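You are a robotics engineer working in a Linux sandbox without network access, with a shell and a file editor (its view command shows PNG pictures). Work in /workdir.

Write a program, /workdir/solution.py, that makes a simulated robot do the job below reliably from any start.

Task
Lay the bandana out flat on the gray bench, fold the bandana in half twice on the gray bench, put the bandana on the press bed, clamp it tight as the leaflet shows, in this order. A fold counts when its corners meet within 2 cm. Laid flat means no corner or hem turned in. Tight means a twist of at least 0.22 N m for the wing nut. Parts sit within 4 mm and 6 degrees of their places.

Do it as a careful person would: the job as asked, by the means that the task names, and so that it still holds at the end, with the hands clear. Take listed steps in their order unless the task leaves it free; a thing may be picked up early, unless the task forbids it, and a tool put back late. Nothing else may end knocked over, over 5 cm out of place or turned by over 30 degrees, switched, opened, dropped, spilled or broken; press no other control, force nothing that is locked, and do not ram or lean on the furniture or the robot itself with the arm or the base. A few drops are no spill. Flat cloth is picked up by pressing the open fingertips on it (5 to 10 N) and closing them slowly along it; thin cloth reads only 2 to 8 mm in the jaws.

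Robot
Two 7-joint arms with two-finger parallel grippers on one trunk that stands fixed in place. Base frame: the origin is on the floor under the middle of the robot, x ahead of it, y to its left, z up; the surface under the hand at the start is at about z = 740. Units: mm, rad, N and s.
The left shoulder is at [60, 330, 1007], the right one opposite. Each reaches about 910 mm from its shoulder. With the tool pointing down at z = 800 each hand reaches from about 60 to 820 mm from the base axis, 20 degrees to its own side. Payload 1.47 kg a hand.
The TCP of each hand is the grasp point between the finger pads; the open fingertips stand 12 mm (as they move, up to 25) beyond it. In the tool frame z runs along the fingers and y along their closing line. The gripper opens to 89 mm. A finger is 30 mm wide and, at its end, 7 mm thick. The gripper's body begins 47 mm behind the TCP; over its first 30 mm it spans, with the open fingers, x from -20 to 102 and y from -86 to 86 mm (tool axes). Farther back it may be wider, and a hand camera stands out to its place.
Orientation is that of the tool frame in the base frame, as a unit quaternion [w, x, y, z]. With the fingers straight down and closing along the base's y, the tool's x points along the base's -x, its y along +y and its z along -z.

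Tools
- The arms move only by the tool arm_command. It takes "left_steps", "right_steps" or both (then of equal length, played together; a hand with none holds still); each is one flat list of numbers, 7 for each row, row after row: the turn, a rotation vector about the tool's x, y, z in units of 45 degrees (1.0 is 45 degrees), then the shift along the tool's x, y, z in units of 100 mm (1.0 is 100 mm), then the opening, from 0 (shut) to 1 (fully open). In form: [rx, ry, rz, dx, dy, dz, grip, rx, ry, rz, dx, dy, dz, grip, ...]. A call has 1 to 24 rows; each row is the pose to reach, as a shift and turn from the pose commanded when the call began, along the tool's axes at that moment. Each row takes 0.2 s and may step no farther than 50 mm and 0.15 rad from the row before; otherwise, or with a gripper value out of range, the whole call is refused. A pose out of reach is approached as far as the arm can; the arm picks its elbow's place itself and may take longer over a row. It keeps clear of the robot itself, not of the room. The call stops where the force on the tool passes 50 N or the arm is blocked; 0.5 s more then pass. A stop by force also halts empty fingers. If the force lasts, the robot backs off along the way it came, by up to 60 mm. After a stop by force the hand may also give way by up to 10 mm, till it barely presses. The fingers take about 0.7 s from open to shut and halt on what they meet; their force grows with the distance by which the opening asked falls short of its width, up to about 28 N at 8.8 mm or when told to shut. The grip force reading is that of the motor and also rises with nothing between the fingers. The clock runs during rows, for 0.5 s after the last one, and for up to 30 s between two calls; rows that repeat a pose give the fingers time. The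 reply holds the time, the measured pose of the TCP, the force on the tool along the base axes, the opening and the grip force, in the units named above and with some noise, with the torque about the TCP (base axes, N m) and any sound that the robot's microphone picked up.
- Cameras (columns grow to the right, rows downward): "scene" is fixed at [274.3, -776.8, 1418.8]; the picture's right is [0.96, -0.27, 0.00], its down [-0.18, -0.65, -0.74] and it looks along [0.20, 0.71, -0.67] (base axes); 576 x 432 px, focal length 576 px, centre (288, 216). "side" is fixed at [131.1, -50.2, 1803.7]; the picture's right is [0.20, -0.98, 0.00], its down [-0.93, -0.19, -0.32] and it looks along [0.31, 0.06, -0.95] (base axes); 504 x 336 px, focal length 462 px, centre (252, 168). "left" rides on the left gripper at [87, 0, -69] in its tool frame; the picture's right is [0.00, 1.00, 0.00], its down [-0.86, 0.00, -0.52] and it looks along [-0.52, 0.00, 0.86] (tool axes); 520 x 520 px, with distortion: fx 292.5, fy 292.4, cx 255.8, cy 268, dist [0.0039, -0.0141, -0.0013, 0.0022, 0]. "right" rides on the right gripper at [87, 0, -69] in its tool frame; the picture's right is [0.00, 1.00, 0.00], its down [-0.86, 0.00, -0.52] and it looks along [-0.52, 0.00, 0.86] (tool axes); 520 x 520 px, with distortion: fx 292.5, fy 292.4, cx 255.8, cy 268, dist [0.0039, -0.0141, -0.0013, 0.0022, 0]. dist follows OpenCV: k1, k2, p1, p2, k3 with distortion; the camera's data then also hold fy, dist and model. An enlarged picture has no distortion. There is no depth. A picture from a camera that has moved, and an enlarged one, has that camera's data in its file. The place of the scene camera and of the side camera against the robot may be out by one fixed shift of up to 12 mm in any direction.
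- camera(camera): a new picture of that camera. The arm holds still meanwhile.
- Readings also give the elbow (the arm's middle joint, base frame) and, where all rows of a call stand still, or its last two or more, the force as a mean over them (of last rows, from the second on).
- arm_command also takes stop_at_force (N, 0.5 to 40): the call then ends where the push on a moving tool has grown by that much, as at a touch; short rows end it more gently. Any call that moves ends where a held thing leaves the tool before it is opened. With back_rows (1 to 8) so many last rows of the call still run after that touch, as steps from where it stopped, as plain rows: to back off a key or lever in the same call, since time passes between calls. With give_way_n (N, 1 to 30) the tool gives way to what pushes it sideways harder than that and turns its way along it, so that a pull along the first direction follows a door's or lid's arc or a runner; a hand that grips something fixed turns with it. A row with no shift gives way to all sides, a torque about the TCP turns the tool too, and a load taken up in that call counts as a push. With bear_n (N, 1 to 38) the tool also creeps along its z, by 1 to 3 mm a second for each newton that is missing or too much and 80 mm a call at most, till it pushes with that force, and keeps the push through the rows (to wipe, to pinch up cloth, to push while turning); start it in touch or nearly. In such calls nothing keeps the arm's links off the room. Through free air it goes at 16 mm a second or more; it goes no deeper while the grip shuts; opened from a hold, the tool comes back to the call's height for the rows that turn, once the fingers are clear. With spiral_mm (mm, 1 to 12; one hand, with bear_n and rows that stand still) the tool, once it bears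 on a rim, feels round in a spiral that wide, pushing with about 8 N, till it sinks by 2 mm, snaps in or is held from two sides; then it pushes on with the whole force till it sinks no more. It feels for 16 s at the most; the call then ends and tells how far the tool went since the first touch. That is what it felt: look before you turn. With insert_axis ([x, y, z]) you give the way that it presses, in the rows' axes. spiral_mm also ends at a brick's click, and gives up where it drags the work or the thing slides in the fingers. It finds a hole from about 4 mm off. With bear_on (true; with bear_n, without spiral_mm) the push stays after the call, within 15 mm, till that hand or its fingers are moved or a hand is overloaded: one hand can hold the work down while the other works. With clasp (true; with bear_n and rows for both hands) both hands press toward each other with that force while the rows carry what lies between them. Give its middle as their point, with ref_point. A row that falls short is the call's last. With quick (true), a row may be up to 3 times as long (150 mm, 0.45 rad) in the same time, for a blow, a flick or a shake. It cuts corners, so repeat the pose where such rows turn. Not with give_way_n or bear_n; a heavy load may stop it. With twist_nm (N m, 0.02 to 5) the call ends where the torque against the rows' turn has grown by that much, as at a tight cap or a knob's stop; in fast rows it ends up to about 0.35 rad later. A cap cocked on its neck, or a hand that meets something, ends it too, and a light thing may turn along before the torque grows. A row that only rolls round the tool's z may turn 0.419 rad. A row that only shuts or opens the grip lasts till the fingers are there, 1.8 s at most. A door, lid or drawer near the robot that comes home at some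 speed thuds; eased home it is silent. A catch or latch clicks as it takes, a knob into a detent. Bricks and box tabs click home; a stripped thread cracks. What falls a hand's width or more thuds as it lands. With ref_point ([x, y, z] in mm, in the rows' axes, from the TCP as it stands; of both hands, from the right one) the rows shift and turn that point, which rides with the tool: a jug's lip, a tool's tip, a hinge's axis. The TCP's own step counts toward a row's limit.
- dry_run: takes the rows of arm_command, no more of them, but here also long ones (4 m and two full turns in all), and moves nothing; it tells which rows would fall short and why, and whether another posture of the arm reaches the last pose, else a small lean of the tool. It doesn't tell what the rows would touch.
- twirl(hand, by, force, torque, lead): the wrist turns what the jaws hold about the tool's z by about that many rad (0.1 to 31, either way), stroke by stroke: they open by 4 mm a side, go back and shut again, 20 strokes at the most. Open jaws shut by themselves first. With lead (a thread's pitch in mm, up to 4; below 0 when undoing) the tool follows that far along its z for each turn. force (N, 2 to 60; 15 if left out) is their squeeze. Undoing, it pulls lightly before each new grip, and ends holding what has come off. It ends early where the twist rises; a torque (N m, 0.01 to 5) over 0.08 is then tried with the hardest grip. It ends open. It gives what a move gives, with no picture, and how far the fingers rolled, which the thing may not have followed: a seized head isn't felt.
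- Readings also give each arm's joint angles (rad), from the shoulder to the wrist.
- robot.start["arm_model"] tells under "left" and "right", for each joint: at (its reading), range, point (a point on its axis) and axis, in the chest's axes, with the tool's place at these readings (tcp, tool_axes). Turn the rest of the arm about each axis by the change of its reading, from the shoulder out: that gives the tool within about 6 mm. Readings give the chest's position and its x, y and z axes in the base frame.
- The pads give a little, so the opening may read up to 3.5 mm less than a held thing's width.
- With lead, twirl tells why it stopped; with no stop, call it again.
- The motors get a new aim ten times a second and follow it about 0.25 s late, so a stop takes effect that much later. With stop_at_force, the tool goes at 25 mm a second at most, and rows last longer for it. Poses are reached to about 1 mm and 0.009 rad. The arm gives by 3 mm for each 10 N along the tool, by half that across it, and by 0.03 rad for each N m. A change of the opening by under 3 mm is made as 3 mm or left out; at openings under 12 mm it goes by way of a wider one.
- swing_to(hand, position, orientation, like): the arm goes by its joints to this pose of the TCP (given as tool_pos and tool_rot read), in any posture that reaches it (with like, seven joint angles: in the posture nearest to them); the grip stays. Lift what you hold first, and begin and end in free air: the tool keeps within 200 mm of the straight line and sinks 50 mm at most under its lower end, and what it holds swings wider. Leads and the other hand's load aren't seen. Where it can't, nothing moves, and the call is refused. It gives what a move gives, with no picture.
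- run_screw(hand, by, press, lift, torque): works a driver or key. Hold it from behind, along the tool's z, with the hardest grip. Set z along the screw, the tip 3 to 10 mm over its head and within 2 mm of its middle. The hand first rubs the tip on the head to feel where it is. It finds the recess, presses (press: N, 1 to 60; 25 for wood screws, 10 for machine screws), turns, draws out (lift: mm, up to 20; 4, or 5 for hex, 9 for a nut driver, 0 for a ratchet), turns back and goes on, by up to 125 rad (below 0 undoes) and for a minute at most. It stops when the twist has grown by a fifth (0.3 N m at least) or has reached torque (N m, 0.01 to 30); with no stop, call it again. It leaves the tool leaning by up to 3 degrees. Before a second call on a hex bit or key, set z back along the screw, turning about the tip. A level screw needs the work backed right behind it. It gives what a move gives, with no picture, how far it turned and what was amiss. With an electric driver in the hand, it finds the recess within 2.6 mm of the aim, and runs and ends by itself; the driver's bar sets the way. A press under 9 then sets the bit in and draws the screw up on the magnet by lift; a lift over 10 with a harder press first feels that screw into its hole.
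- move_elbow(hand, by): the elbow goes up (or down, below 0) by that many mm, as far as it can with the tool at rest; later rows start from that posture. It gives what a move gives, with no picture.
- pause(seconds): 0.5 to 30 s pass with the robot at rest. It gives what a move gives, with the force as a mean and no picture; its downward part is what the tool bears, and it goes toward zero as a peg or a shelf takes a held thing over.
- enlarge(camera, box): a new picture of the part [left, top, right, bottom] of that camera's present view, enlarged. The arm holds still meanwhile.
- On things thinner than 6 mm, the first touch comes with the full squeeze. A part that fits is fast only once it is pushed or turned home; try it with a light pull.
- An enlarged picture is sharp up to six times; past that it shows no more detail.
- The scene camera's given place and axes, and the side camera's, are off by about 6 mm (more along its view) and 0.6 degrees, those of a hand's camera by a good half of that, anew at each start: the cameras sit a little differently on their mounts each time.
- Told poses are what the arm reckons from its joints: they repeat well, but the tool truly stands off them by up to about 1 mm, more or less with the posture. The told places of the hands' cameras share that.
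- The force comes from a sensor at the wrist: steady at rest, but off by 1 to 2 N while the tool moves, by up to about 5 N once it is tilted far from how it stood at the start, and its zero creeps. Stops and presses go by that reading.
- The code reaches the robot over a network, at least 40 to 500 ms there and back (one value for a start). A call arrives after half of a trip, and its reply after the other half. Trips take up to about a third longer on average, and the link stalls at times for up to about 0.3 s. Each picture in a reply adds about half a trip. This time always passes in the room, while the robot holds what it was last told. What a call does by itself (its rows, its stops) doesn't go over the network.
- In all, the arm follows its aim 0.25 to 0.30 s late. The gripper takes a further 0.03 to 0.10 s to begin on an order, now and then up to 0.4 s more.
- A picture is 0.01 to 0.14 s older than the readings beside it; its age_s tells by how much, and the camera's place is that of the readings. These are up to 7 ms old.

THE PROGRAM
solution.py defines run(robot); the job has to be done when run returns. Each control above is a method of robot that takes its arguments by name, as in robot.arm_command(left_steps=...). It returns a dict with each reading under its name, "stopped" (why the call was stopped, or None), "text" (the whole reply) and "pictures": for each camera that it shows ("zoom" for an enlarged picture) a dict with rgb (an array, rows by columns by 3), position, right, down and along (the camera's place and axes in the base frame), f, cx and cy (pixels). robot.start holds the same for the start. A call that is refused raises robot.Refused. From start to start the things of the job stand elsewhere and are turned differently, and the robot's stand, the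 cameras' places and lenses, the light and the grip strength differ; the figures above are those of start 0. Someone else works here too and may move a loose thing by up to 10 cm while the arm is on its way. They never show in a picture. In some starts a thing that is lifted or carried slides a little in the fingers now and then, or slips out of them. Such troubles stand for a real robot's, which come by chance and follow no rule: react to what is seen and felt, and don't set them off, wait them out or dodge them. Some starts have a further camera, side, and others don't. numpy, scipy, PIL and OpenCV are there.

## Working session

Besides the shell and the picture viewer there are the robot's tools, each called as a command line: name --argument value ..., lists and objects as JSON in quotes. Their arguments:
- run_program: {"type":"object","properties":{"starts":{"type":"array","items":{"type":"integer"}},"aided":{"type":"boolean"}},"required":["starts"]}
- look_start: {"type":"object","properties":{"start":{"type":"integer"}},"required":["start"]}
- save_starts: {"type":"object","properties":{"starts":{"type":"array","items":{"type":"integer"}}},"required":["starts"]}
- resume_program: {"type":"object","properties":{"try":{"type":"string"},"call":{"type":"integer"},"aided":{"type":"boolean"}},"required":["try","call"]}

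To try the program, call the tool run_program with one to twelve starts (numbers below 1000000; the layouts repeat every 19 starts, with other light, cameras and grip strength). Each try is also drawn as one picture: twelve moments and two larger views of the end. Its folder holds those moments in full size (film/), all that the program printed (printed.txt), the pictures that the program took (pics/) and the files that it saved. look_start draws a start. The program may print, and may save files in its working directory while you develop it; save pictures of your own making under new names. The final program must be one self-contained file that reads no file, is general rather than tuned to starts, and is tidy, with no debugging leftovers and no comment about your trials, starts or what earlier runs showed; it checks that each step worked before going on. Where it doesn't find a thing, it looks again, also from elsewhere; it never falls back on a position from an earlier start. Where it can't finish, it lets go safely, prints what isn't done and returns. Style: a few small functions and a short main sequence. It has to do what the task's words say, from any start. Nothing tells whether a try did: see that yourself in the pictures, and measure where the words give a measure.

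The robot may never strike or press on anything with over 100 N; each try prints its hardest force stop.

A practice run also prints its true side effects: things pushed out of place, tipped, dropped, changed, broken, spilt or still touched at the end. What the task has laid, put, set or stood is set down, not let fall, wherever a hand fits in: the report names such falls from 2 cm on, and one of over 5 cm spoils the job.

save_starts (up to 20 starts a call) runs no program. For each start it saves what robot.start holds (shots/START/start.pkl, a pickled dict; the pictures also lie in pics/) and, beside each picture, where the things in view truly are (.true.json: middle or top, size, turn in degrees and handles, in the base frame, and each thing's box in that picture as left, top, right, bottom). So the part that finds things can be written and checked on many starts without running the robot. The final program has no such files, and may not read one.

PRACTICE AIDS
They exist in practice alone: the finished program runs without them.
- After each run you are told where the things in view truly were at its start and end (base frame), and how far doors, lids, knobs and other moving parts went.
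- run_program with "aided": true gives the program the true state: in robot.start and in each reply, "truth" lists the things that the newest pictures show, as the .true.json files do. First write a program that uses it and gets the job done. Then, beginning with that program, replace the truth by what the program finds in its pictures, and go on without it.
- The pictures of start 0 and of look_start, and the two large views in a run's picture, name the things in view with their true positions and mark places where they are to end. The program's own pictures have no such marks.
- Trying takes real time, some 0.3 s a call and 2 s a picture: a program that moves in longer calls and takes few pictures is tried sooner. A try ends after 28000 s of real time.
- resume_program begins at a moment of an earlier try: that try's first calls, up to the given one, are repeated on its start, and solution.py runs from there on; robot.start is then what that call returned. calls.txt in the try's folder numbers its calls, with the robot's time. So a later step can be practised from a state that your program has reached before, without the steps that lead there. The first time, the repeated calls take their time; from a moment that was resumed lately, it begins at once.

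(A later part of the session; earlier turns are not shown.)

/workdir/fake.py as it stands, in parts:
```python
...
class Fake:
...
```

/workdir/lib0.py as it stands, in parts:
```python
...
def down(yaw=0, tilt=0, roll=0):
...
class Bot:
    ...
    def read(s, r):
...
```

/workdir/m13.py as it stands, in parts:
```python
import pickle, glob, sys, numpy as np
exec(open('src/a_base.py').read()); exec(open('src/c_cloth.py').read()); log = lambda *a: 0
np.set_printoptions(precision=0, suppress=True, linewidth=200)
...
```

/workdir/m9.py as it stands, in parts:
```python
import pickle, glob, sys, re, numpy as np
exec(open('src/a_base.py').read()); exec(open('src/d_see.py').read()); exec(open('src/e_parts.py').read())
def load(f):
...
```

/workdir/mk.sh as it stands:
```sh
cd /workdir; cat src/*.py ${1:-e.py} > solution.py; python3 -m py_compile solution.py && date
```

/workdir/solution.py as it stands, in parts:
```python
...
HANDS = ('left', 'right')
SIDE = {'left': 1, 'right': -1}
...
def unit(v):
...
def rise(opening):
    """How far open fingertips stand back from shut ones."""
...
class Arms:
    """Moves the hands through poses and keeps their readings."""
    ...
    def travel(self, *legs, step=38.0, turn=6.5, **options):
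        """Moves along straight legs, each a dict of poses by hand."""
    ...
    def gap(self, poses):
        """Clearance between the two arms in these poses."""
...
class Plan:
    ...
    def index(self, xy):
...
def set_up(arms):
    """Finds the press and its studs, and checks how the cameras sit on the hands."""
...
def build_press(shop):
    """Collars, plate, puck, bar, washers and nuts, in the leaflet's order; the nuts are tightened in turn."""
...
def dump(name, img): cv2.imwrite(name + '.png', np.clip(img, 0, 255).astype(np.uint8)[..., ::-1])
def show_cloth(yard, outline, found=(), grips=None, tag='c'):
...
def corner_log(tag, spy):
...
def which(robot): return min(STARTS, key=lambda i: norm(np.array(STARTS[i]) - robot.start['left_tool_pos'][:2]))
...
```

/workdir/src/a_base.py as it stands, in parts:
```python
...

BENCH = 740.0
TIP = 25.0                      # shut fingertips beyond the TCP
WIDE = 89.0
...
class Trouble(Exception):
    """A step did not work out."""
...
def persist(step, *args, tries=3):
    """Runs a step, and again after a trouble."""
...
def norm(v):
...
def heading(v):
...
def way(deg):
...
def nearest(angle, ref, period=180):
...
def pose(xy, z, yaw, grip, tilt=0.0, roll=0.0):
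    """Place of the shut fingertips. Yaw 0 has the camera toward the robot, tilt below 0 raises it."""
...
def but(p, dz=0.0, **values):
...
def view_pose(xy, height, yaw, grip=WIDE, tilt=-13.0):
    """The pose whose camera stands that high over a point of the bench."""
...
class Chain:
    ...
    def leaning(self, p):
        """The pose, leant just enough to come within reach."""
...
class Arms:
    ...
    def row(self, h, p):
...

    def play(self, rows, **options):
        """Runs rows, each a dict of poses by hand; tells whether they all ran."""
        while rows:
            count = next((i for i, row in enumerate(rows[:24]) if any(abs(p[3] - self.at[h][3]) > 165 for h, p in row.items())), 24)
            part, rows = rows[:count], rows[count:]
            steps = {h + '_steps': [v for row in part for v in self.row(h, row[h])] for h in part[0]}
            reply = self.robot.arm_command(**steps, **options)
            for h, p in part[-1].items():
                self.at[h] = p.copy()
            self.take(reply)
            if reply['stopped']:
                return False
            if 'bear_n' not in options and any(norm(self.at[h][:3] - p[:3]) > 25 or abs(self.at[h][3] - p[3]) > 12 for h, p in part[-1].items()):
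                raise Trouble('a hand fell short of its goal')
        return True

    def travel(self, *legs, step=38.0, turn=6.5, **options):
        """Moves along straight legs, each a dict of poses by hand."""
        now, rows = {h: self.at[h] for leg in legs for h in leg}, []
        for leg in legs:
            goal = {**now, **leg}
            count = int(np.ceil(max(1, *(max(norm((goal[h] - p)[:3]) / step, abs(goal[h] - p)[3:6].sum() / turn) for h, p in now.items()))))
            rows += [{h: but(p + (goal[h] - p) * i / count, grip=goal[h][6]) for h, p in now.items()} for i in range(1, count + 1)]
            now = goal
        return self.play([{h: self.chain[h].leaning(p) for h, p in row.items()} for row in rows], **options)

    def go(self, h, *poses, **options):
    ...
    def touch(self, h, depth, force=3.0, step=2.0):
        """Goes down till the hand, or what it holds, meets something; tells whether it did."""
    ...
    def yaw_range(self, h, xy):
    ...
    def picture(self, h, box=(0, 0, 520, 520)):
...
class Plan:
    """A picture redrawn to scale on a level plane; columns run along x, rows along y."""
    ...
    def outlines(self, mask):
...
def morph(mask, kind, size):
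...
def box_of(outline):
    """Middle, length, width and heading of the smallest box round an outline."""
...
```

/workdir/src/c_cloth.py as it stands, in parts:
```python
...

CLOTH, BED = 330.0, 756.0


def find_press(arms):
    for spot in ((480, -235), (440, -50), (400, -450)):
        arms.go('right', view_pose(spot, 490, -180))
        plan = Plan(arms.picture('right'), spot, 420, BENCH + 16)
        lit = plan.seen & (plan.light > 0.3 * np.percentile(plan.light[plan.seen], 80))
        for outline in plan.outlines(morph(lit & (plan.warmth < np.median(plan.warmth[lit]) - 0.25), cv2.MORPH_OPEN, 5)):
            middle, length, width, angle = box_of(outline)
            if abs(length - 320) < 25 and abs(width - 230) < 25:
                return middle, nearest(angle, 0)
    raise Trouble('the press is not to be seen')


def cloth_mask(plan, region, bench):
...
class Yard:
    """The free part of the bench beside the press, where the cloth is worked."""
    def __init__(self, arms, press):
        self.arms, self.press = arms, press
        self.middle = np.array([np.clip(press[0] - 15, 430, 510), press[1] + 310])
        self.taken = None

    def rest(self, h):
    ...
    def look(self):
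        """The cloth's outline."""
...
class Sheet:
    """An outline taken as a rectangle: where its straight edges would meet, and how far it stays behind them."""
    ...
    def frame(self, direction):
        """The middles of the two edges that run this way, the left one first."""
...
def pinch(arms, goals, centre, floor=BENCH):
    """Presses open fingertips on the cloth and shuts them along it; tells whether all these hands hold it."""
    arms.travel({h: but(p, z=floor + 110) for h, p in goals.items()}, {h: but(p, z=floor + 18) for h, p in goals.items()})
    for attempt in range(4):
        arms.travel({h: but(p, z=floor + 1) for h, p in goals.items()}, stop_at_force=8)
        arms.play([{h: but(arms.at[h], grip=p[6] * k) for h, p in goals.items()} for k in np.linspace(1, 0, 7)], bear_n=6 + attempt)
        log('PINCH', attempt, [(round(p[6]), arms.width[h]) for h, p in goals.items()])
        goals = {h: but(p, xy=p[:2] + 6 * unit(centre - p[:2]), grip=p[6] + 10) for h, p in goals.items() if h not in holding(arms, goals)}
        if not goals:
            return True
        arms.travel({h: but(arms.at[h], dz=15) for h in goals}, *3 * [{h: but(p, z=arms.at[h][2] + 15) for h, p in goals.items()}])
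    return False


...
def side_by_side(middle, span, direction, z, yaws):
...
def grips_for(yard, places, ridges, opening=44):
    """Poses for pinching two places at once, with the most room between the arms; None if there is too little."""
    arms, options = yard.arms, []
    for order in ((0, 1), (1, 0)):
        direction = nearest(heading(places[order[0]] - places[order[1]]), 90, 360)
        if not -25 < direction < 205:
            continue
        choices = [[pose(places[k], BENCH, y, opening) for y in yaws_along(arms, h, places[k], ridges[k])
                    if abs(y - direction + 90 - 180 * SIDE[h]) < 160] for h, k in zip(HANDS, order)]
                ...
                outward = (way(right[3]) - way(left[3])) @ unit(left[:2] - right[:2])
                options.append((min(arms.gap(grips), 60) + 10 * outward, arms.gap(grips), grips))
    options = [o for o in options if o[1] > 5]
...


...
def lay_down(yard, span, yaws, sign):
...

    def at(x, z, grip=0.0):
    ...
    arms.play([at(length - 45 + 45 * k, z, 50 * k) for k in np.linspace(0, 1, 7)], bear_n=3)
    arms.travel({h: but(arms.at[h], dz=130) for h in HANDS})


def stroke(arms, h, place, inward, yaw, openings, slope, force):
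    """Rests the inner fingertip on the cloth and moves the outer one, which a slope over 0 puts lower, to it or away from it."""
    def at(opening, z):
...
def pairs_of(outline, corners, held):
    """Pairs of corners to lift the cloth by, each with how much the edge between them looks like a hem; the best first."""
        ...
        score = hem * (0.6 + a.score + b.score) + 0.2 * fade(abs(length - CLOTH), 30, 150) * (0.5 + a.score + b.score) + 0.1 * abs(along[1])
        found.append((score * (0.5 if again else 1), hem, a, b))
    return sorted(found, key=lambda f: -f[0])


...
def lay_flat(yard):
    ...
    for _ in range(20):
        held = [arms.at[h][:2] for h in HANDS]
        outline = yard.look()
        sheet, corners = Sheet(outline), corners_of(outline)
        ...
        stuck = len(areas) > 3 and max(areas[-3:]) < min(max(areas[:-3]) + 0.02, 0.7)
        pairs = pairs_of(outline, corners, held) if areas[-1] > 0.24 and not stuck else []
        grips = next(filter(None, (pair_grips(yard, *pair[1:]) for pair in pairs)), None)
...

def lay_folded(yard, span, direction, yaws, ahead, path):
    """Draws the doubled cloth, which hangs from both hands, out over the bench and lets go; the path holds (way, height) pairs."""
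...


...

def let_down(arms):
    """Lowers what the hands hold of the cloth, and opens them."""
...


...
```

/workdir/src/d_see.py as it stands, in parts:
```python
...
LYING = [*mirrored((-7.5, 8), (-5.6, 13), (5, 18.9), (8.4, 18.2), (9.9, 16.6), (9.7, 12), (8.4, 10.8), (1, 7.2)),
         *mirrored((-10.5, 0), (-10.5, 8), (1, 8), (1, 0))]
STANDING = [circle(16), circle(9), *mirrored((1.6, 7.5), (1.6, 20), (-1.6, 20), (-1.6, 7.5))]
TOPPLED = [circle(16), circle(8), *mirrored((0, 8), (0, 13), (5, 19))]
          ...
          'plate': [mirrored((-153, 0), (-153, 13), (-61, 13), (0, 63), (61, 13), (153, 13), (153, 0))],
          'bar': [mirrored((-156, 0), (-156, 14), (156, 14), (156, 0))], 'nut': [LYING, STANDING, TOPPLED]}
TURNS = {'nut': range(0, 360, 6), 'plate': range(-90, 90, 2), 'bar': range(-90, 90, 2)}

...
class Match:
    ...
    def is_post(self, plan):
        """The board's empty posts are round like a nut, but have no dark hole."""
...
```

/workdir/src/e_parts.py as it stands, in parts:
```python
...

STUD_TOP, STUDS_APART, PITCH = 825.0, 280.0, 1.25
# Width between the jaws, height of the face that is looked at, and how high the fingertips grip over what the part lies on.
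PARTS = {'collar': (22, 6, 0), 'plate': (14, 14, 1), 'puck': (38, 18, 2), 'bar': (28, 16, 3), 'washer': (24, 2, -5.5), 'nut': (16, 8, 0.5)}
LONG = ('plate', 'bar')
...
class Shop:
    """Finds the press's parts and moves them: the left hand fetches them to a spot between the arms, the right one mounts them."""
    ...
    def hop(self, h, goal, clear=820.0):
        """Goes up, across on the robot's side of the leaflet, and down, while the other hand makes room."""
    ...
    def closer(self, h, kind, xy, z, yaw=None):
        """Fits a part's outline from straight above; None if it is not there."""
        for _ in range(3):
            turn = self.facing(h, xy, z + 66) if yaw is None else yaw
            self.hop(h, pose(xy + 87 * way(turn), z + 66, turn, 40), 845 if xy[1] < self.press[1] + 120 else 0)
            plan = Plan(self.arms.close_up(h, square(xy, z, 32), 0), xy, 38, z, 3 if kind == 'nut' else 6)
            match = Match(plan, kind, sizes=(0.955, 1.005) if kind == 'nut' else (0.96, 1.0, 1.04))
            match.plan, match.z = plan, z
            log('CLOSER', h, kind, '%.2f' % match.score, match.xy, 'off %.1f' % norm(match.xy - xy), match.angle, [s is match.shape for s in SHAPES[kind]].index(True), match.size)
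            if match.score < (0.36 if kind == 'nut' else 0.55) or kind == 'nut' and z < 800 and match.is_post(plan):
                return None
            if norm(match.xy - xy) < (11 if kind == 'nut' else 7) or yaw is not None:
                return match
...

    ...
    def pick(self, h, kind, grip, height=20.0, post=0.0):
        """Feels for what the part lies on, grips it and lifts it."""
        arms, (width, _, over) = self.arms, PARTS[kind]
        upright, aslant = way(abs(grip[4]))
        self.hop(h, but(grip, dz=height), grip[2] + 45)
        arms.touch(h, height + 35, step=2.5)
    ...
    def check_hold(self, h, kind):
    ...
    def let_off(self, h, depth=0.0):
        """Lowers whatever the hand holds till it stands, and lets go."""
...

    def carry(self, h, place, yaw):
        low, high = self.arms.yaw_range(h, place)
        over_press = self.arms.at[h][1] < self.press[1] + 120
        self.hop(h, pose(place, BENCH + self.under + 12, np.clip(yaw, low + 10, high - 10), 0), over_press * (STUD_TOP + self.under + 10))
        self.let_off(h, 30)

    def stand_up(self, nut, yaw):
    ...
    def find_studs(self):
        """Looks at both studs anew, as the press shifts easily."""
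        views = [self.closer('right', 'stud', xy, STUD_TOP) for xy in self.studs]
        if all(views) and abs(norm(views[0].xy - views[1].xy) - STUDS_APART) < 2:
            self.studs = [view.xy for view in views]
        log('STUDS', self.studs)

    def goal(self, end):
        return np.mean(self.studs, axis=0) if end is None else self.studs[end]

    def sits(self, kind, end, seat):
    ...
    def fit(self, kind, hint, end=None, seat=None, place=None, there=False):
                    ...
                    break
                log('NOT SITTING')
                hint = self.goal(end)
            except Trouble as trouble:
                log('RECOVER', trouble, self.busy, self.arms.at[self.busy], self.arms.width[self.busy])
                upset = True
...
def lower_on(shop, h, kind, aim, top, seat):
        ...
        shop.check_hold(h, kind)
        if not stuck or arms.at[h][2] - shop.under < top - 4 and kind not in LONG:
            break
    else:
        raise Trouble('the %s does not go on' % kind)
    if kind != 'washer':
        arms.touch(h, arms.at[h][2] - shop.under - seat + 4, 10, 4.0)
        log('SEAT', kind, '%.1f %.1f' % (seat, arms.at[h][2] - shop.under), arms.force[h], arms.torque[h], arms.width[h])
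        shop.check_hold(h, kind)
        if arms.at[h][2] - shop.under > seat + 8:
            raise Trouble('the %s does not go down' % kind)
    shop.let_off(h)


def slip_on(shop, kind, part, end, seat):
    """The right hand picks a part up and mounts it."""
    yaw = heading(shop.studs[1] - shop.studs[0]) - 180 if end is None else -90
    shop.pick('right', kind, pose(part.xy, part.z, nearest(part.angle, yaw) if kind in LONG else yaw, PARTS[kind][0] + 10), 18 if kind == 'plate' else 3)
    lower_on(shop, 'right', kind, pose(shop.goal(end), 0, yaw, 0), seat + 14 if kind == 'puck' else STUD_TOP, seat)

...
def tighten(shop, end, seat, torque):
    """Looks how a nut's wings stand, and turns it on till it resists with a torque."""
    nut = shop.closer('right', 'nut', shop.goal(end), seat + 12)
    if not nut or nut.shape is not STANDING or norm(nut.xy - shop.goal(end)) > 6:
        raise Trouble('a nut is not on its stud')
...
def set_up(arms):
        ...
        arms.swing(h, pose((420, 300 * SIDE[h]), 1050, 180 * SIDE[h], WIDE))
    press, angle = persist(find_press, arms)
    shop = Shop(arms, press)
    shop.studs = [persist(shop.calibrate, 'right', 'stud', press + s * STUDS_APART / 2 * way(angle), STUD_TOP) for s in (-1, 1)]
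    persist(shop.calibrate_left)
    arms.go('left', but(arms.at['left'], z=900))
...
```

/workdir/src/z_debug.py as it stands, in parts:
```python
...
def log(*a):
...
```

View /workdir/v/a.png

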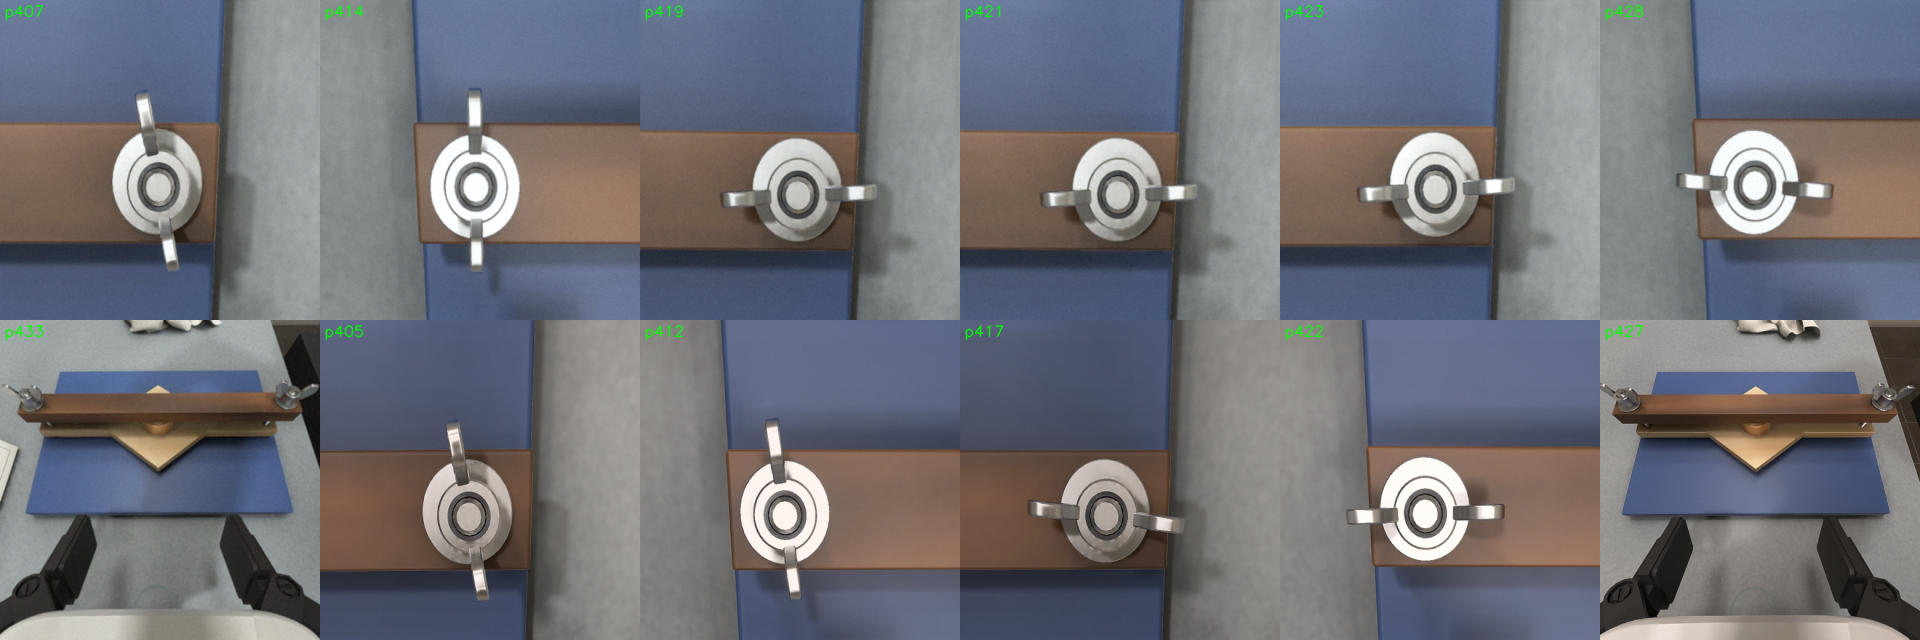

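```bash
cd /workdir
python3 - <<'E'
import re
def sub(f, a, b, n=1):
    s=open(f).read(); assert s.count(a)>=1, (f,a); open(f,'w').write(s.replace(a,b) if n==0 else s.replace(a,b,n))
f='src/a_base.py'
sub(f,'''    def play(self, rows, **options):
        """Runs rows, each a dict of poses by hand; tells whether they all ran."""
        while rows:''','''    def divided(self, legs, step, turn):
        """Straight legs, each a dict of poses by hand, cut into rows."""
        now, rows = {h: self.at[h] for leg in legs for h in leg}, []
        for leg in legs:
            goal = {**now, **leg}
            count = int(np.ceil(max(1, *(max(norm((goal[h] - p)[:3]) / step, abs(goal[h] - p)[3:6].sum() / turn) for h, p in now.items()))))
            rows += [{h: but(p + (goal[h] - p) * i / count, grip=goal[h][6]) for h, p in now.items()} for i in range(1, count + 1)]
            now = goal
        return rows

    def play(self, rows, **options):
        """Runs rows; tells whether they all ran."""
        rows = self.divided(rows, *np.array([45.5, 8.0]) * (3 if 'quick' in options else 1))
        while rows:''')
sub(f,'''        """Moves along straight legs, each a dict of poses by hand."""
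        now, rows = {h: self.at[h] for leg in legs for h in leg}, []
        for leg in legs:
            goal = {**now, **leg}
            count = int(np.ceil(max(1, *(max(norm((goal[h] - p)[:3]) / step, abs(goal[h] - p)[3:6].sum() / turn) for h, p in now.items()))))
            rows += [{h: but(p + (goal[h] - p) * i / count, grip=goal[h][6]) for h, p in now.items()} for i in range(1, count + 1)]
            now = goal
        return self.play([{h: self.chain[h].leaning(p) for h, p in row.items()} for row in rows], **options)''','''        """Moves along straight legs, leaning the hands where they would not reach."""
        return self.play([{h: self.chain[h].leaning(p) for h, p in row.items()} for row in self.divided(legs, step, turn)], **options)''')

f='src/d_see.py'
sub(f,"'nut': [LYING, STANDING, TOPPLED]}","'nut': [LYING, STANDING, TOPPLED],\n          'wings': [STANDING]}")
sub(f,"TURNS = {'nut': range(0, 360, 6),","TURNS = {'nut': range(0, 360, 6), 'wings': range(0, 180, 4),")

f='src/e_parts.py'
sub(f,'''        """Fits a part's outline from straight above; None if it is not there."""
''','''        """Fits a part's outline from straight above; None if it is not there."""
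        winged = kind in ('nut', 'wings')
''')
sub(f,"xy, 38, z, 3 if kind == 'nut' else 6)","xy, 38, z, 3 if winged else 6)")
sub(f,"sizes=(0.955, 1.005) if kind == 'nut' else","sizes=(0.955, 1.005) if winged else")
sub(f,"if match.score < (0.36 if kind == 'nut' else 0.55) or kind == 'nut' and z < 800 and match.is_post(plan):","if match.score < (0.36 if winged else 0.55) or kind == 'nut' and match.is_post(plan):")
sub(f,"< (11 if kind == 'nut' else 7) or","< (11 if winged else 7) or")
sub(f,"""    nut = shop.closer('right', 'nut', shop.goal(end), seat + 12)
    if not nut or nut.shape is not STANDING or norm""","""    nut = shop.closer('right', 'wings', shop.goal(end), seat + 12)
    if not nut or norm""")
sub(f,"""        arms, (width, _, over) = self.arms, PARTS[kind]
        upright""","""        arms, (width, _, over) = self.arms, PARTS[kind]
        grip = arms.chain[h].leaning(grip)
        upright""")
sub(f,"""    def carry(self, h, place, yaw):
        low, high = self.arms.yaw_range(h, place)
        over_press = self.arms.at[h][1] < self.press[1] + 120
        self.hop(h, pose(place, BENCH + self.under + 12, np.clip(yaw, low + 10, high - 10), 0), over_press * (STUD_TOP + self.under + 10))
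""","""    def carry(self, h, place, yaw):
        \"\"\"Takes what the hand holds to a place, low but clear of the studs or the parts board, and sets it down.\"\"\"
        (low, high), y = self.arms.yaw_range(h, place), self.arms.at[h][1] - self.press[1]
        clear = STUD_TOP + 30 if y < 120 else BENCH + 30 if y > 470 else BENCH
        self.hop(h, pose(place, BENCH + self.under + 12, np.clip(yaw, low + 10, high - 10), 0), clear + self.under)
""")
sub(f,'''        """Looks at both studs anew, as the press shifts easily."""
        views = [self.closer('right', 'stud', xy, STUD_TOP) for xy in self.studs]
        if all(views) and abs(norm(views[0].xy - views[1].xy) - STUDS_APART) < 2:
            self.studs = [view.xy for view in views]
        log('STUDS', self.studs)
''','''        """Looks at both studs anew, as the press shifts easily."""
        for anew in (False, True):
            views = [self.closer('right', 'stud', xy, STUD_TOP) for xy in (persist(find_press, self.arms) if anew else self.studs)]
            if all(views) and abs(norm(views[0].xy - views[1].xy) - STUDS_APART) < 2:
                self.studs = [view.xy for view in views]
            if any(views):
                break
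        log('STUDS', self.studs)
''')
sub(f,"""                log('NOT SITTING')
                hint = self.goal(end)
""","""                log('NOT SITTING')
                self.find_studs()
                hint = self.goal(end)
""")
sub(f,"""        if not stuck or arms.at[h][2] - shop.under < top - 4 and kind not in LONG:
            break
    else:
        raise Trouble('the %s does not go on' % kind)
    if kind != 'washer':
        arms.touch(h, arms.at[h][2] - shop.under - seat + 4, 10, 4.0)
        log('SEAT', kind, '%.1f %.1f' % (seat, arms.at[h][2] - shop.under), arms.force[h], arms.torque[h], arms.width[h])
        shop.check_hold(h, kind)
        if arms.at[h][2] - shop.under > seat + 8:
            raise Trouble('the %s does not go down' % kind)
    shop.let_off(h)
""","""        if stuck and (kind in LONG or arms.at[h][2] - shop.under > top - 4):
            continue
        if kind != 'washer':
            if not arms.touch(h, max(arms.at[h][2] - shop.under - seat - 4, 0.5), 6, 4.0):
                arms.touch(h, 9, 8, 1.5)
            log('SEAT', kind, '%.1f %.1f' % (seat, arms.at[h][2] - shop.under), arms.force[h], arms.torque[h], arms.width[h])
            shop.check_hold(h, kind)
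        if kind == 'washer' or arms.at[h][2] - shop.under < seat + 10:
            return shop.let_off(h)
    raise Trouble('the %s does not go on' % kind)
""")
sub(f,'''    """The right hand picks a part up and mounts it."""
    yaw = heading(shop.studs[1] - shop.studs[0]) - 180 if end is None else -90
    shop.pick('right', kind, pose(part.xy, part.z, nearest(part.angle, yaw) if kind in LONG else yaw, PARTS[kind][0] + 10), 18 if kind == 'plate' else 3)
''','''    """The right hand picks a part up and mounts it; the plate's peg is gripped lengthwise, so that the plate cannot see-saw."""
    across = 90 * (kind == 'plate')
    yaw = heading(shop.studs[1] - shop.studs[0]) - 180 + across if end is None else -90
    shop.pick('right', kind, pose(part.xy, part.z, nearest(part.angle + across, yaw) if kind in LONG else yaw, PARTS[kind][0] + 10), 18 if across else 3)
''')
sub(f,"""    press, angle = persist(find_press, arms)
    shop = Shop(arms, press)
    shop.studs = [persist(shop.calibrate, 'right', 'stud', press + s * STUDS_APART / 2 * way(angle), STUD_TOP) for s in (-1, 1)]
""","""    studs = persist(find_press, arms)
    shop = Shop(arms, np.mean(studs, axis=0))
    shop.studs = [persist(shop.calibrate, 'right', 'stud', xy, STUD_TOP) for xy in studs]
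""")
sub(f,"STUD_TOP, STUDS_APART, PITCH = 825.0, 280.0, 1.25\n","")
sub('src/a_base.py',"BENCH = 740.0\n","BENCH, BED, STUD_TOP = 740.0, 756.0, 825.0\nCLOTH, STUDS_APART, PITCH = 330.0, 280.0, 1.25\n")
f='src/c_cloth.py'
sub(f,"CLOTH, BED = 330.0, 756.0\n\n\n","")
sub(f,'''def find_press(arms):
    for spot in ((480, -235), (440, -50), (400, -450)):
        arms.go('right', view_pose(spot, 490, -180))
        plan = Plan(arms.picture('right'), spot, 420, BENCH + 16)
        lit = plan.seen & (plan.light > 0.3 * np.percentile(plan.light[plan.seen], 80))
        for outline in plan.outlines(morph(lit & (plan.warmth < np.median(plan.warmth[lit]) - 0.25), cv2.MORPH_OPEN, 5)):
            middle, length, width, angle = box_of(outline)
            if abs(length - 320) < 25 and abs(width - 230) < 25:
                return middle, nearest(angle, 0)
''','''def find_press(arms):
    """Looks for the blue bed; returns about where its two studs are."""
    for spot in ((480, -235), (440, -50), (400, -450)):
        arms.go('right', view_pose(spot, 490, -180))
        plan = Plan(arms.picture('right'), spot, 420, BED)
        lit = plan.seen & (plan.light > 0.3 * np.percentile(plan.light[plan.seen], 80))
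        blue = morph(lit & (plan.warmth < np.median(plan.warmth[lit]) - 0.25), cv2.MORPH_OPEN, 5)
        for outline in plan.outlines(blue) + plan.outlines(morph(blue, cv2.MORPH_CLOSE, 45)):
            middle, length, width, angle = box_of(outline)
            if abs(length - 320) < 25 and abs(width - 230) < 25:
                return [middle + s * STUDS_APART / 2 * way(nearest(angle, 0)) for s in (-1, 1)]
''')
E
cat fake.py | head -60; grep -n "def begin" -A5 src/z_debug.py
```

```text
# kinematic stand-in for the robot, to check motion code offline
import pickle, numpy as np
from scipy.spatial.transform import Rotation as Rot
class Fake:
    class Refused(Exception): pass
    def __init__(s, i=0):
        s.start = pickle.load(open(f'/workdir/shots/{i}/start.pkl','rb')); s.r = {k:v for k,v in s.start.items() if k!='pictures'}; s.r['pictures']={}; s.trace=[]
    def arm_command(s, **kw):
        for h in ('left','right'):
            if h+'_steps' not in kw: continue
            rows=np.array(kw[h+'_steps']).reshape(-1,7); assert 1<=len(rows)<=24
            k=3 if kw.get('quick') else 1
            d=np.diff(np.vstack([np.zeros(7),rows]),axis=0)
            Rs=Rot.from_rotvec(np.vstack([np.zeros(3),rows[:,:3]*np.pi/4])); da=(Rs[:-1].inv()*Rs[1:]).as_rotvec()
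            bad=(np.linalg.norm(da,axis=1)>0.15*k)&~((np.linalg.norm(da[:,:2],axis=1)<1e-3)&(abs(da[:,2])<0.419))
            if np.linalg.norm(d[:,3:6],axis=1).max()>0.5*k or bad.any(): raise s.Refused(f'step {np.linalg.norm(d[:,3:6],axis=1).max()} {np.linalg.norm(da,axis=1).max()}')
            w,x,y,z=s.r[h+'_tool_rot']; R=Rot.from_quat([x,y,z,w])
            s.r[h+'_tool_pos']=list(np.array(s.r[h+'_tool_pos'])+R.apply(rows[-1,3:6]*100)); q=(R*Rs[-1]).as_quat(); s.r[h+'_tool_rot']=[q[3],*q[:3]]; s.r[h+'_width']=rows[-1,6]*89
        s.r['clock']+=len(rows)*.2+.7
        return dict(s.r)
    def swing_to(s, hand, position, orientation, like=None):
        s.r[hand+'_tool_pos']=position; s.r[hand+'_tool_rot']=orientation; return dict(s.r)
    def enlarge(s, camera, box): return {'pictures':{'zoom':s.start['pictures'][camera]},'text':''}
74:def begin(robot):
75-    arms = Arms(robot)
76-    for h in HANDS: arms.swing(h, pose((420, 300 * SIDE[h]), 1050, 180 * SIDE[h], WIDE))
77-    press, ang = find_press(arms); log('press', press, ang)
78-    return arms, press, ang
```

```bash
cd /workdir; python3 - <<'E'
s=open('src/c_cloth.py').read()
i=s.index('def lay_folded('); j=s.index('def let_down(')
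new='''def lay_folded(yard, span, direction, yaws, start, ahead, path):
    """Draws the doubled cloth, which hangs from both hands, out over the bench and lets go; the path holds (way, height) pairs.

    It meets the bench at a shallow angle, so that all hems trail behind and none is tucked in."""
    def at(x, z, lean=25, grip=0.0):
        poses = side_by_side(start + x * ahead, span, direction, BENCH + z, yaws)
        return {h: but(p, grip=grip, roll=lean * np.sign(way(p[3] - 90) @ ahead)) for h, p in poses.items()}
    arms, (x, z) = yard.arms, path[-1]
    arms.travel(at(100, path[0][1] + 25, 0), at(0, path[0][1] + 15, 10), step=25)
    log('held', arms.width); arms.picture('left', (106, 100, 406, 400)); corner_log('hang', arms.robot); log('hands', arms.at['left'], arms.at['right'])
    arms.travel(*(at(*point) for point in path), at(x, z), step=28)
    arms.picture('left', (106, 100, 406, 400)); corner_log('laid', arms.robot)
    arms.travel(*3 * [at(x, z, 25, 24)], at(x + 35, 65, 25, 24), at(x + 35, 130, 0, 24), step=28)
    yard.held = [p[:2] for p in at(x, z).values()]


def fold_once(yard, flat):
    """Lifts the cloth by its middle line, so that the halves hang together, and lays it down with the fold toward the press."""
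    arms, (near, far) = yard.arms, flat.frame(90)
    along = unit(far - near)
    grips = grips_for(yard, [near + 21 * along, far - 21 * along], 2 * [heading(along)], 48)
    show_cloth(yard, flat.outline, (), grips)
    if not grips or not pinch(arms, grips, flat.middle) or max(arms.width.values()) > 5:
        raise Trouble('the bandana cannot be lifted for the first fold')
    line = grips['left'][:2] - grips['right'][:2]
    direction = nearest(heading(line), 90, 360)
    square = 180 * round(direction / 180)
    arms.travel({h: but(arms.at[h], z=BENCH + 190, grip=0) for h in HANDS}, step=25)
    lay_folded(yard, norm(line), square, {h: grips[h][3] + square - direction for h in HANDS}, yard.middle + [0, 165], way(-90),
               [(10, 162), (100, 135), (215, 50), (260, 18), (290, 9)])
    sheet = Sheet(yard.look())
    corner_log('fold1', arms.robot); show_cloth(yard, sheet.outline)
    size = flat.sides.mean()
    if abs(sheet.length - size - 3) > 15 or abs(sheet.width - size / 2) > 13:
        raise Trouble('the first fold is not true')
    return sheet


def fold_again(yard, sheet):
    """The right hand lifts the middle of the fold, which raises a ridge of both layers between the left fingers; then as before."""
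    arms, (hem, spine) = yard.arms, sheet.frame(0)
    out, tilt = unit(hem - spine), VAR['tilt']

    def guide(opening, inset):
        return pose(hem - out * inset, BENCH + 5 + tilt / 4 - rise(opening), nearest(heading(out), 270), opening, tilt)
    arms.travel({'left': but(guide(64, -60), dz=150)})
    if not pinch(arms, {'right': pose(spine + 16 * out, BENCH, nearest(heading(out), -270), 52)}, hem):
        raise Trouble('the bandana cannot be lifted for the second fold')
    arms.go('left', but(guide(64, 12), dz=60), guide(64, 12), step=20)
    low = but(arms.at['right'], grip=0)
    arms.play([{'left': guide(64 - 24 * k, 12 + 12 * k), 'right': but(low, dz=90 * k)} for k in np.linspace(0, 1, 12)])
    for lift in (105, 120, None):
        arms.play([{'left': guide(opening, 24)} for opening in (*np.linspace(40, 0, 6), 0)])
        log('RESULT', arms.width, arms.force['left']); arms.picture('left', (106, 100, 406, 400)); corner_log('shut', arms.robot)
        if arms.width['left'] < 7 or not lift:
            break
        arms.play([{'left': guide(40, 24), 'right': but(low, dz=lift - k)} for k in (15, 15, 10, 5, 0)])
    yaws, middle, span = {h: 270 * SIDE[h] for h in HANDS}, (hem + spine) / 2, norm(hem - spine) - 40
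    arms.travel(side_by_side(middle, span, 90, BENCH + 110, yaws), side_by_side(middle, span, 90, BENCH + 160, yaws), step=25)
    arms.travel(side_by_side(middle, span + 40, 90, BENCH + 160, yaws), stop_at_force=1.5, step=3)
    log('SPAN', span, norm(arms.at['left'][:2] - arms.at['right'][:2]), arms.width)
    span = norm(arms.at['left'][:2] - arms.at['right'][:2]) - 3
    lay_folded(yard, span, 90, yaws, np.array([min(yard.far - 30, yard.press[0] + 165), yard.middle[1] + 20]), way(180),
               [(10, 138), (100, 108), (195, 45), (250, 18), (285, 10)])
    sheet = Sheet(yard.look())
    corner_log('fold2', arms.robot); show_cloth(yard, sheet.outline)
    if sheet.length > 195 or sheet.width < 140:
        raise Trouble('the second fold is not true')
    return sheet


def put_on_bed(yard, sheet):
    """Takes the closed corner, where all four layers join, and tows the cloth up onto the bed."""
    arms, inward = yard.arms, way(nearest(sheet.angle + 45, 45, 90))
    nose = sheet.middle + inward * ((sheet.outline - sheet.middle) @ inward).min()
    place, bearing = nose + 34 * inward, heading(inward)
    arms.travel({'left': yard.rest('left')})
    stroke(arms, 'right', place, inward, bearing - 270, np.linspace(42, 0, 12), 8, 5)
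    arms.go('right', but(arms.at['right'], dz=14, roll=0, grip=0), step=5)
    arms.picture('right', (106, 100, 406, 400)); corner_log('bitten', arms.robot); log('BITE', arms.width['right'])
    if not 1.5 < arms.width['right'] < 30:
        raise Trouble('the folded bandana cannot be gripped')
    start, end = arms.at['right'][:2], yard.press - way(102) * ((sheet.middle - place) @ inward + 4)
    back = heading(start - end)
    turn = np.tan(np.radians(bearing - back) / 2)
    path = [pose(start + (end - start) * k, BED + 14, back + np.degrees(2 * np.arctan(turn * np.exp(-3.0 * k))) - 270, 0) for k in np.linspace(0.05, 1, 20)]
    arms.go('right', *path[:6], step=22)
    arms.picture('right', (106, 100, 406, 400)); corner_log('dressed', arms.robot)
    arms.go('right', *path[6:], step=22)
    arms.picture('right', (106, 100, 406, 400)); corner_log('towed', arms.robot)
    stroke(arms, 'right', end, way(path[-1][3] + 270), path[-1][3], np.linspace(arms.width['right'], 46, 9), 4, 3)
    arms.go('right', but(arms.at['right'], dz=100), view_pose(yard.press, 400, -180))
    plan = Plan(arms.picture('right', (60, 0, 460, 400)), yard.press, 200, BED + 4)
    corner_log('bed', arms.robot); dump('c%03d' % arms.robot.n, plan.rgb)


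'''
s=s[:i]+new+s[j:]
def sub(a,b):
    global s
    assert a in s, a; s=s.replace(a,b,1)
sub("        self.taken = None\n","        self.taken, self.held = None, [press]\n")
sub("""        held = [arms.at[h][:2] for h in HANDS]
""","")
sub("pairs_of(outline, corners, held) if","pairs_of(outline, corners, yard.held) if")
sub("""    arms.travel({h: but(arms.at[h], dz=130) for h in HANDS})


def stroke""","""    arms.travel({h: but(arms.at[h], dz=130) for h in HANDS})
    yard.held = [arms.at[h][:2] for h in HANDS]


def stroke""")
sub("score * (0.5 if again else 1)","score * (0.4 if again else 1)")
sub("""                options.append((min(arms.gap(grips), 60) + 10 * outward, arms.gap(grips), grips))""","""                lean = sum(abs(arms.chain[h].leaning(p)[4:6]) @ [3, 20] for h, p in grips.items())
                options.append((min(arms.gap(grips), 60) + 10 * outward - lean, arms.gap(grips), grips))""")
sub("grip=p[6] + 10) for h, p in goals.items() if h not in holding","grip=min(p[6] + 8, 60)) for h, p in goals.items() if h not in holding")
sub("log('PINCH', attempt, [(round(p[6]), arms.width[h]) for h, p in goals.items()])","log('PINCH', attempt, [(round(p[6]), arms.width[h], arms.at[h][4:6].round().tolist()) for h, p in goals.items()])")
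open('src/c_cloth.py','w').write(s)
E
cat > t2.py <<'E'
exec(open('solution.py').read())
from fake import Fake
log=lambda *a:None
for i,press in [(0,(433,-335)),(1,(433,-235)),(5,(433,-185)),(2,(483,-185)),(14,(483,-335)),(8,(533,-135)),(11,(533,-285)),(12,(533,-185))]:
    arms=Arms(Fake(i)); yard=Yard(arms,np.array(press,float)); out=[]
    for dx,ang in ((-30,0),(0,0),(20,0),(0,12),(0,-12)):
        m=yard.middle+[dx,0]; g=grips_for(yard,[m-146*way(ang),m+146*way(ang)],2*[ang],48)
        if not g: out.append(None); continue
        line = g['left'][:2] - g['right'][:2]; d=nearest(heading(line),90,360); sq=180*round(d/180)
        gaps=[round(arms.gap(side_by_side(yard.middle+[0,y],292,sq,BENCH+z,{h:g[h][3]+sq-d for h in HANDS}))) for y,z in ((165,170),(0,100),(-125,10))]
        out.append((sq,[round(g[h][3]) for h in HANDS],round(arms.gap(g)),[abs(arms.chain[h].leaning(p)[4:6]).max().round() for h,p in g.items()],gaps))
    print(press); [print('   ',o) for o in out]
E
./mk.sh; python3 t2.py 2>&1 | sed 's/np.float64//g'
```

```text
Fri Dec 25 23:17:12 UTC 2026
(433, -335)
    (180, [180, -180], 110, [(0.0), (0.0)], [104, 103, 104])
    (180, [180, -180], 110, [(0.0), (0.0)], [104, 103, 104])
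    (180, [180, -180], 110, [(0.0), (0.0)], [104, 103, 104])
    (180, [192, -168], 96, [(0.0), (0.0)], [104, 103, 104])
    (180, [168, -192], 110, [(0.0), (0.0)], [104, 103, 104])
(433, -235)
    (180, [180, -180], 110, [(0.0), (0.0)], [87, 110, 110])
    (180, [180, -180], 110, [(0.0), (0.0)], [87, 110, 110])
    (180, [180, -180], 110, [(0.0), (0.0)], [87, 110, 110])
    (180, [192, -168], 98, [(0.0), (0.0)], [87, 110, 110])
    (180, [168, -192], 110, [(0.0), (0.0)], [87, 110, 110])
(433, -185)
    (180, [180, -180], 110, [(0.0), (0.0)], [81, 110, 110])
    (180, [180, -180], 110, [(0.0), (0.0)], [81, 110, 110])
    (180, [180, -180], 110, [(0.0), (0.0)], [81, 110, 110])
    (180, [192, -168], 92, [(0.0), (0.0)], [81, 110, 110])
    (180, [168, -192], 110, [(0.0), (0.0)], [81, 110, 110])
(483, -185)
    (180, [180, -180], 110, [(0.0), (0.0)], [74, 101, 110])
    (0, [180, -180], 102, [(0.0), (0.0)], [3, 80, 110])
    (0, [180, -180], 97, [(0.0), (0.0)], [3, 80, 110])
    (0, [192, -168], 110, [(0.0), (0.0)], [3, 80, 110])
    (180, [168, -192], 110, [(0.0), (0.0)], [74, 101, 110])
(483, -335)
    (180, [180, -180], 110, [(0.0), (0.0)], [95, 91, 96])
    (180, [180, -180], 110, [(0.0), (0.0)], [95, 91, 96])
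    (180, [180, -180], 105, [(0.0), (0.0)], [95, 91, 96])
    (180, [192, -168], 85, [(0.0), (0.0)], [95, 91, 96])
    (180, [168, -192], 110, [(0.0), (0.0)], [95, 91, 96])
(533, -135)
    (0, [180, -180], 88, [(0.0), (0.0)], [26, 53, 94])
    (0, [180, -180], 77, [(0.0), (0.0)], [26, 53, 94])
    (0, [180, -180], 68, [(0.0), (0.0)], [26, 53, 94])
    (0, [192, -168], 109, [(0.0), (0.0)], [26, 53, 94])
    (0, [168, -192], 42, [(0.0), (0.0)], [26, 53, 94])
(533, -285)
    (180, [180, -180], 109, [(0.0), (0.0)], [74, 77, 91])
    (180, [180, -180], 96, [(0.0), (0.0)], [74, 77, 91])
    (0, [180, -180], 87, [(0.0), (0.0)], [27, 76, 97])
    (180, [192, -168], 64, [(0.0), (0.0)], [74, 77, 91])
    (180, [168, -192], 110, [(0.0), (0.0)], [74, 77, 91])
(533, -185)
    (0, [180, -180], 99, [(0.0), (0.0)], [4, 66, 95])
    (0, [180, -180], 88, [(0.0), (0.0)], [4, 66, 95])
    (0, [180, -180], 80, [(0.0), (0.0)], [4, 66, 95])
    (0, [192, -168], 110, [(0.0), (0.0)], [4, 66, 95])
    (0, [168, -192], 51, [(0.0), (0.0)], [4, 66, 95])
```

```bash
cd /workdir; sed -i 's/arms.travel(at(100, path\[0\]\[1\] + 25, 0), at(0, path\[0\]\[1\] + 15, 10), step=25)/arms.travel(at(120, path[0][1] + 25, 15), at(0, path[0][1] + 15), step=25)/' src/c_cloth.py
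cat > t2.py <<'E'
exec(open('solution.py').read())
from fake import Fake
log=lambda *a:None
def at(start,ahead,span,direction,yaws,x,z,lean=25):
    poses = side_by_side(start + x * ahead, span, direction, BENCH + z, yaws)
    return {h: but(p, roll=lean * np.sign(way(p[3] - 90) @ ahead)) for h, p in poses.items()}
for i,press in [(0,(433,-335)),(5,(433,-185)),(2,(483,-185)),(14,(483,-335)),(8,(533,-135)),(11,(533,-285)),(12,(533,-185))]:
    arms=Arms(Fake(i)); yard=Yard(arms,np.array(press,float)); out=[]
    def rep(ps): return (round(arms.gap(ps)), int(max(abs(arms.chain[h].leaning(p)-p)[4:6].max() for h,p in ps.items())))
    for sq in (0,180):
        out.append([rep(at(yard.middle+[0,165],way(-90),292,sq,{'left':180,'right':-180},*q)) for q in ((120,187,15),(0,177),(100,135),(215,50),(290,9),(325,65))])
    out.append([rep(at(np.array([min(670,press[0]+165),yard.middle[1]+20]),way(180),130,90,{'left':270,'right':-270},*q)) for q in ((120,187,15),(0,153),(100,108),(195,45),(285,9),(320,65))])
    print(press); [print('   ',o) for o in out]
E
./mk.sh; python3 t2.py 2>&1 | sed 's/np.float64//g'
```

```text
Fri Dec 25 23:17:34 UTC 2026
(433, -335)
    [(83, 0), (75, 0), (91, 0), (99, 6), (84, 13), (73, 16)]
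    [(85, 0), (103, 0), (81, 0), (56, 0), (54, 0), (27, 0)]
    [(20, 0), (20, 0), (20, 0), (20, 0), (20, 0), (20, 0)]
(433, -185)
    [(65, 0), (59, 0), (85, 0), (110, 0), (110, 0), (104, 1)]
    [(108, 0), (102, 6), (110, 0), (92, 0), (77, 0), (63, 0)]
    [(20, 0), (20, 0), (20, 0), (20, 0), (10, 10), (5, 14)]
(483, -185)
    [(50, 0), (47, 0), (73, 0), (98, 0), (100, 1), (95, 6)]
    [(97, 2), (94, 11), (103, 0), (87, 0), (71, 0), (54, 0)]
    [(20, 0), (20, 0), (20, 0), (20, 0), (18, 1), (13, 7)]
(483, -335)
    [(62, 0), (57, 0), (70, 0), (88, 11), (72, 18), (64, 21)]
    [(75, 0), (93, 0), (72, 0), (46, 0), (43, 0), (17, 0)]
    [(20, 0), (20, 0), (20, 0), (20, 0), (20, 0), (20, 0)]
(533, -135)
    [(26, 0), (24, 0), (52, 0), (81, 0), (86, 3), (76, 7)]
    [(85, 14), (92, 34), (90, 10), (91, 0), (72, 0), (58, 0)]
    [(20, 0), (20, 0), (20, 0), (20, 0), (19, 1), (17, 9)]
(533, -285)
    [(41, 1), (32, 0), (52, 1), (83, 10), (68, 19), (62, 22)]
    [(69, 0), (88, 6), (79, 0), (47, 0), (37, 0), (16, 0)]
    [(20, 0), (20, 0), (20, 0), (20, 0), (20, 0), (20, 0)]
(533, -185)
    [(30, 0), (30, 0), (52, 0), (74, 0), (90, 8), (82, 11)]
    [(86, 9), (86, 18), (91, 4), (77, 0), (59, 0), (43, 0)]
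    [(20, 0), (20, 0), (20, 0), (20, 0), (20, 0), (16, 3)]
```

```bash
cd /workdir; python3 - <<'E'
s=open('src/c_cloth.py').read()
def sub(a,b):
    global s
    assert a in s, a; s=s.replace(a,b,1)
sub("def at(x, z, lean=25, grip=0.0):","def at(x, z, lean=15, grip=0.0):")
sub("at(0, path[0][1] + 15), step=25)","at(0, path[0][1] + 15, 25), step=25)")
sub("arms.travel(*(at(*point) for point in path), at(x, z), step=28)","arms.travel(*(at(*point, lean) for point, lean in zip(path, (25, 25, 20, 15, 15))), at(x, z), step=28)")
sub("arms.travel(*3 * [at(x, z, 25, 24)], at(x + 35, 65, 25, 24), at(x + 35, 130, 0, 24), step=28)","arms.travel(*3 * [at(x, z, 15, 24)], at(x + 25, 65, 10, 24), at(x + 25, 130, 0, 24), step=28)")
sub("[(10, 162), (100, 135), (215, 50), (260, 18), (290, 9)]","[(10, 162), (100, 135), (205, 50), (248, 18), (275, 9)]")
open('src/c_cloth.py','w').write(s)
E
cat > e.py <<'E'
CAP = 2300; VAR = {}
def job(robot):
    n = which(robot); arms = Arms(robot); shop = set_up(arms)
    VAR.update(tilt=(20, 0)[n % 3 == 1]); log('VAR', n, VAR)
    persist(fold_bandana, Yard(arms, shop.goal(None)))
    build_press(shop)
E
./mk.sh; python3 -m pyflakes solution.py 2>/dev/null | head
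```

```text
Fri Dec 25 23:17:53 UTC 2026
```

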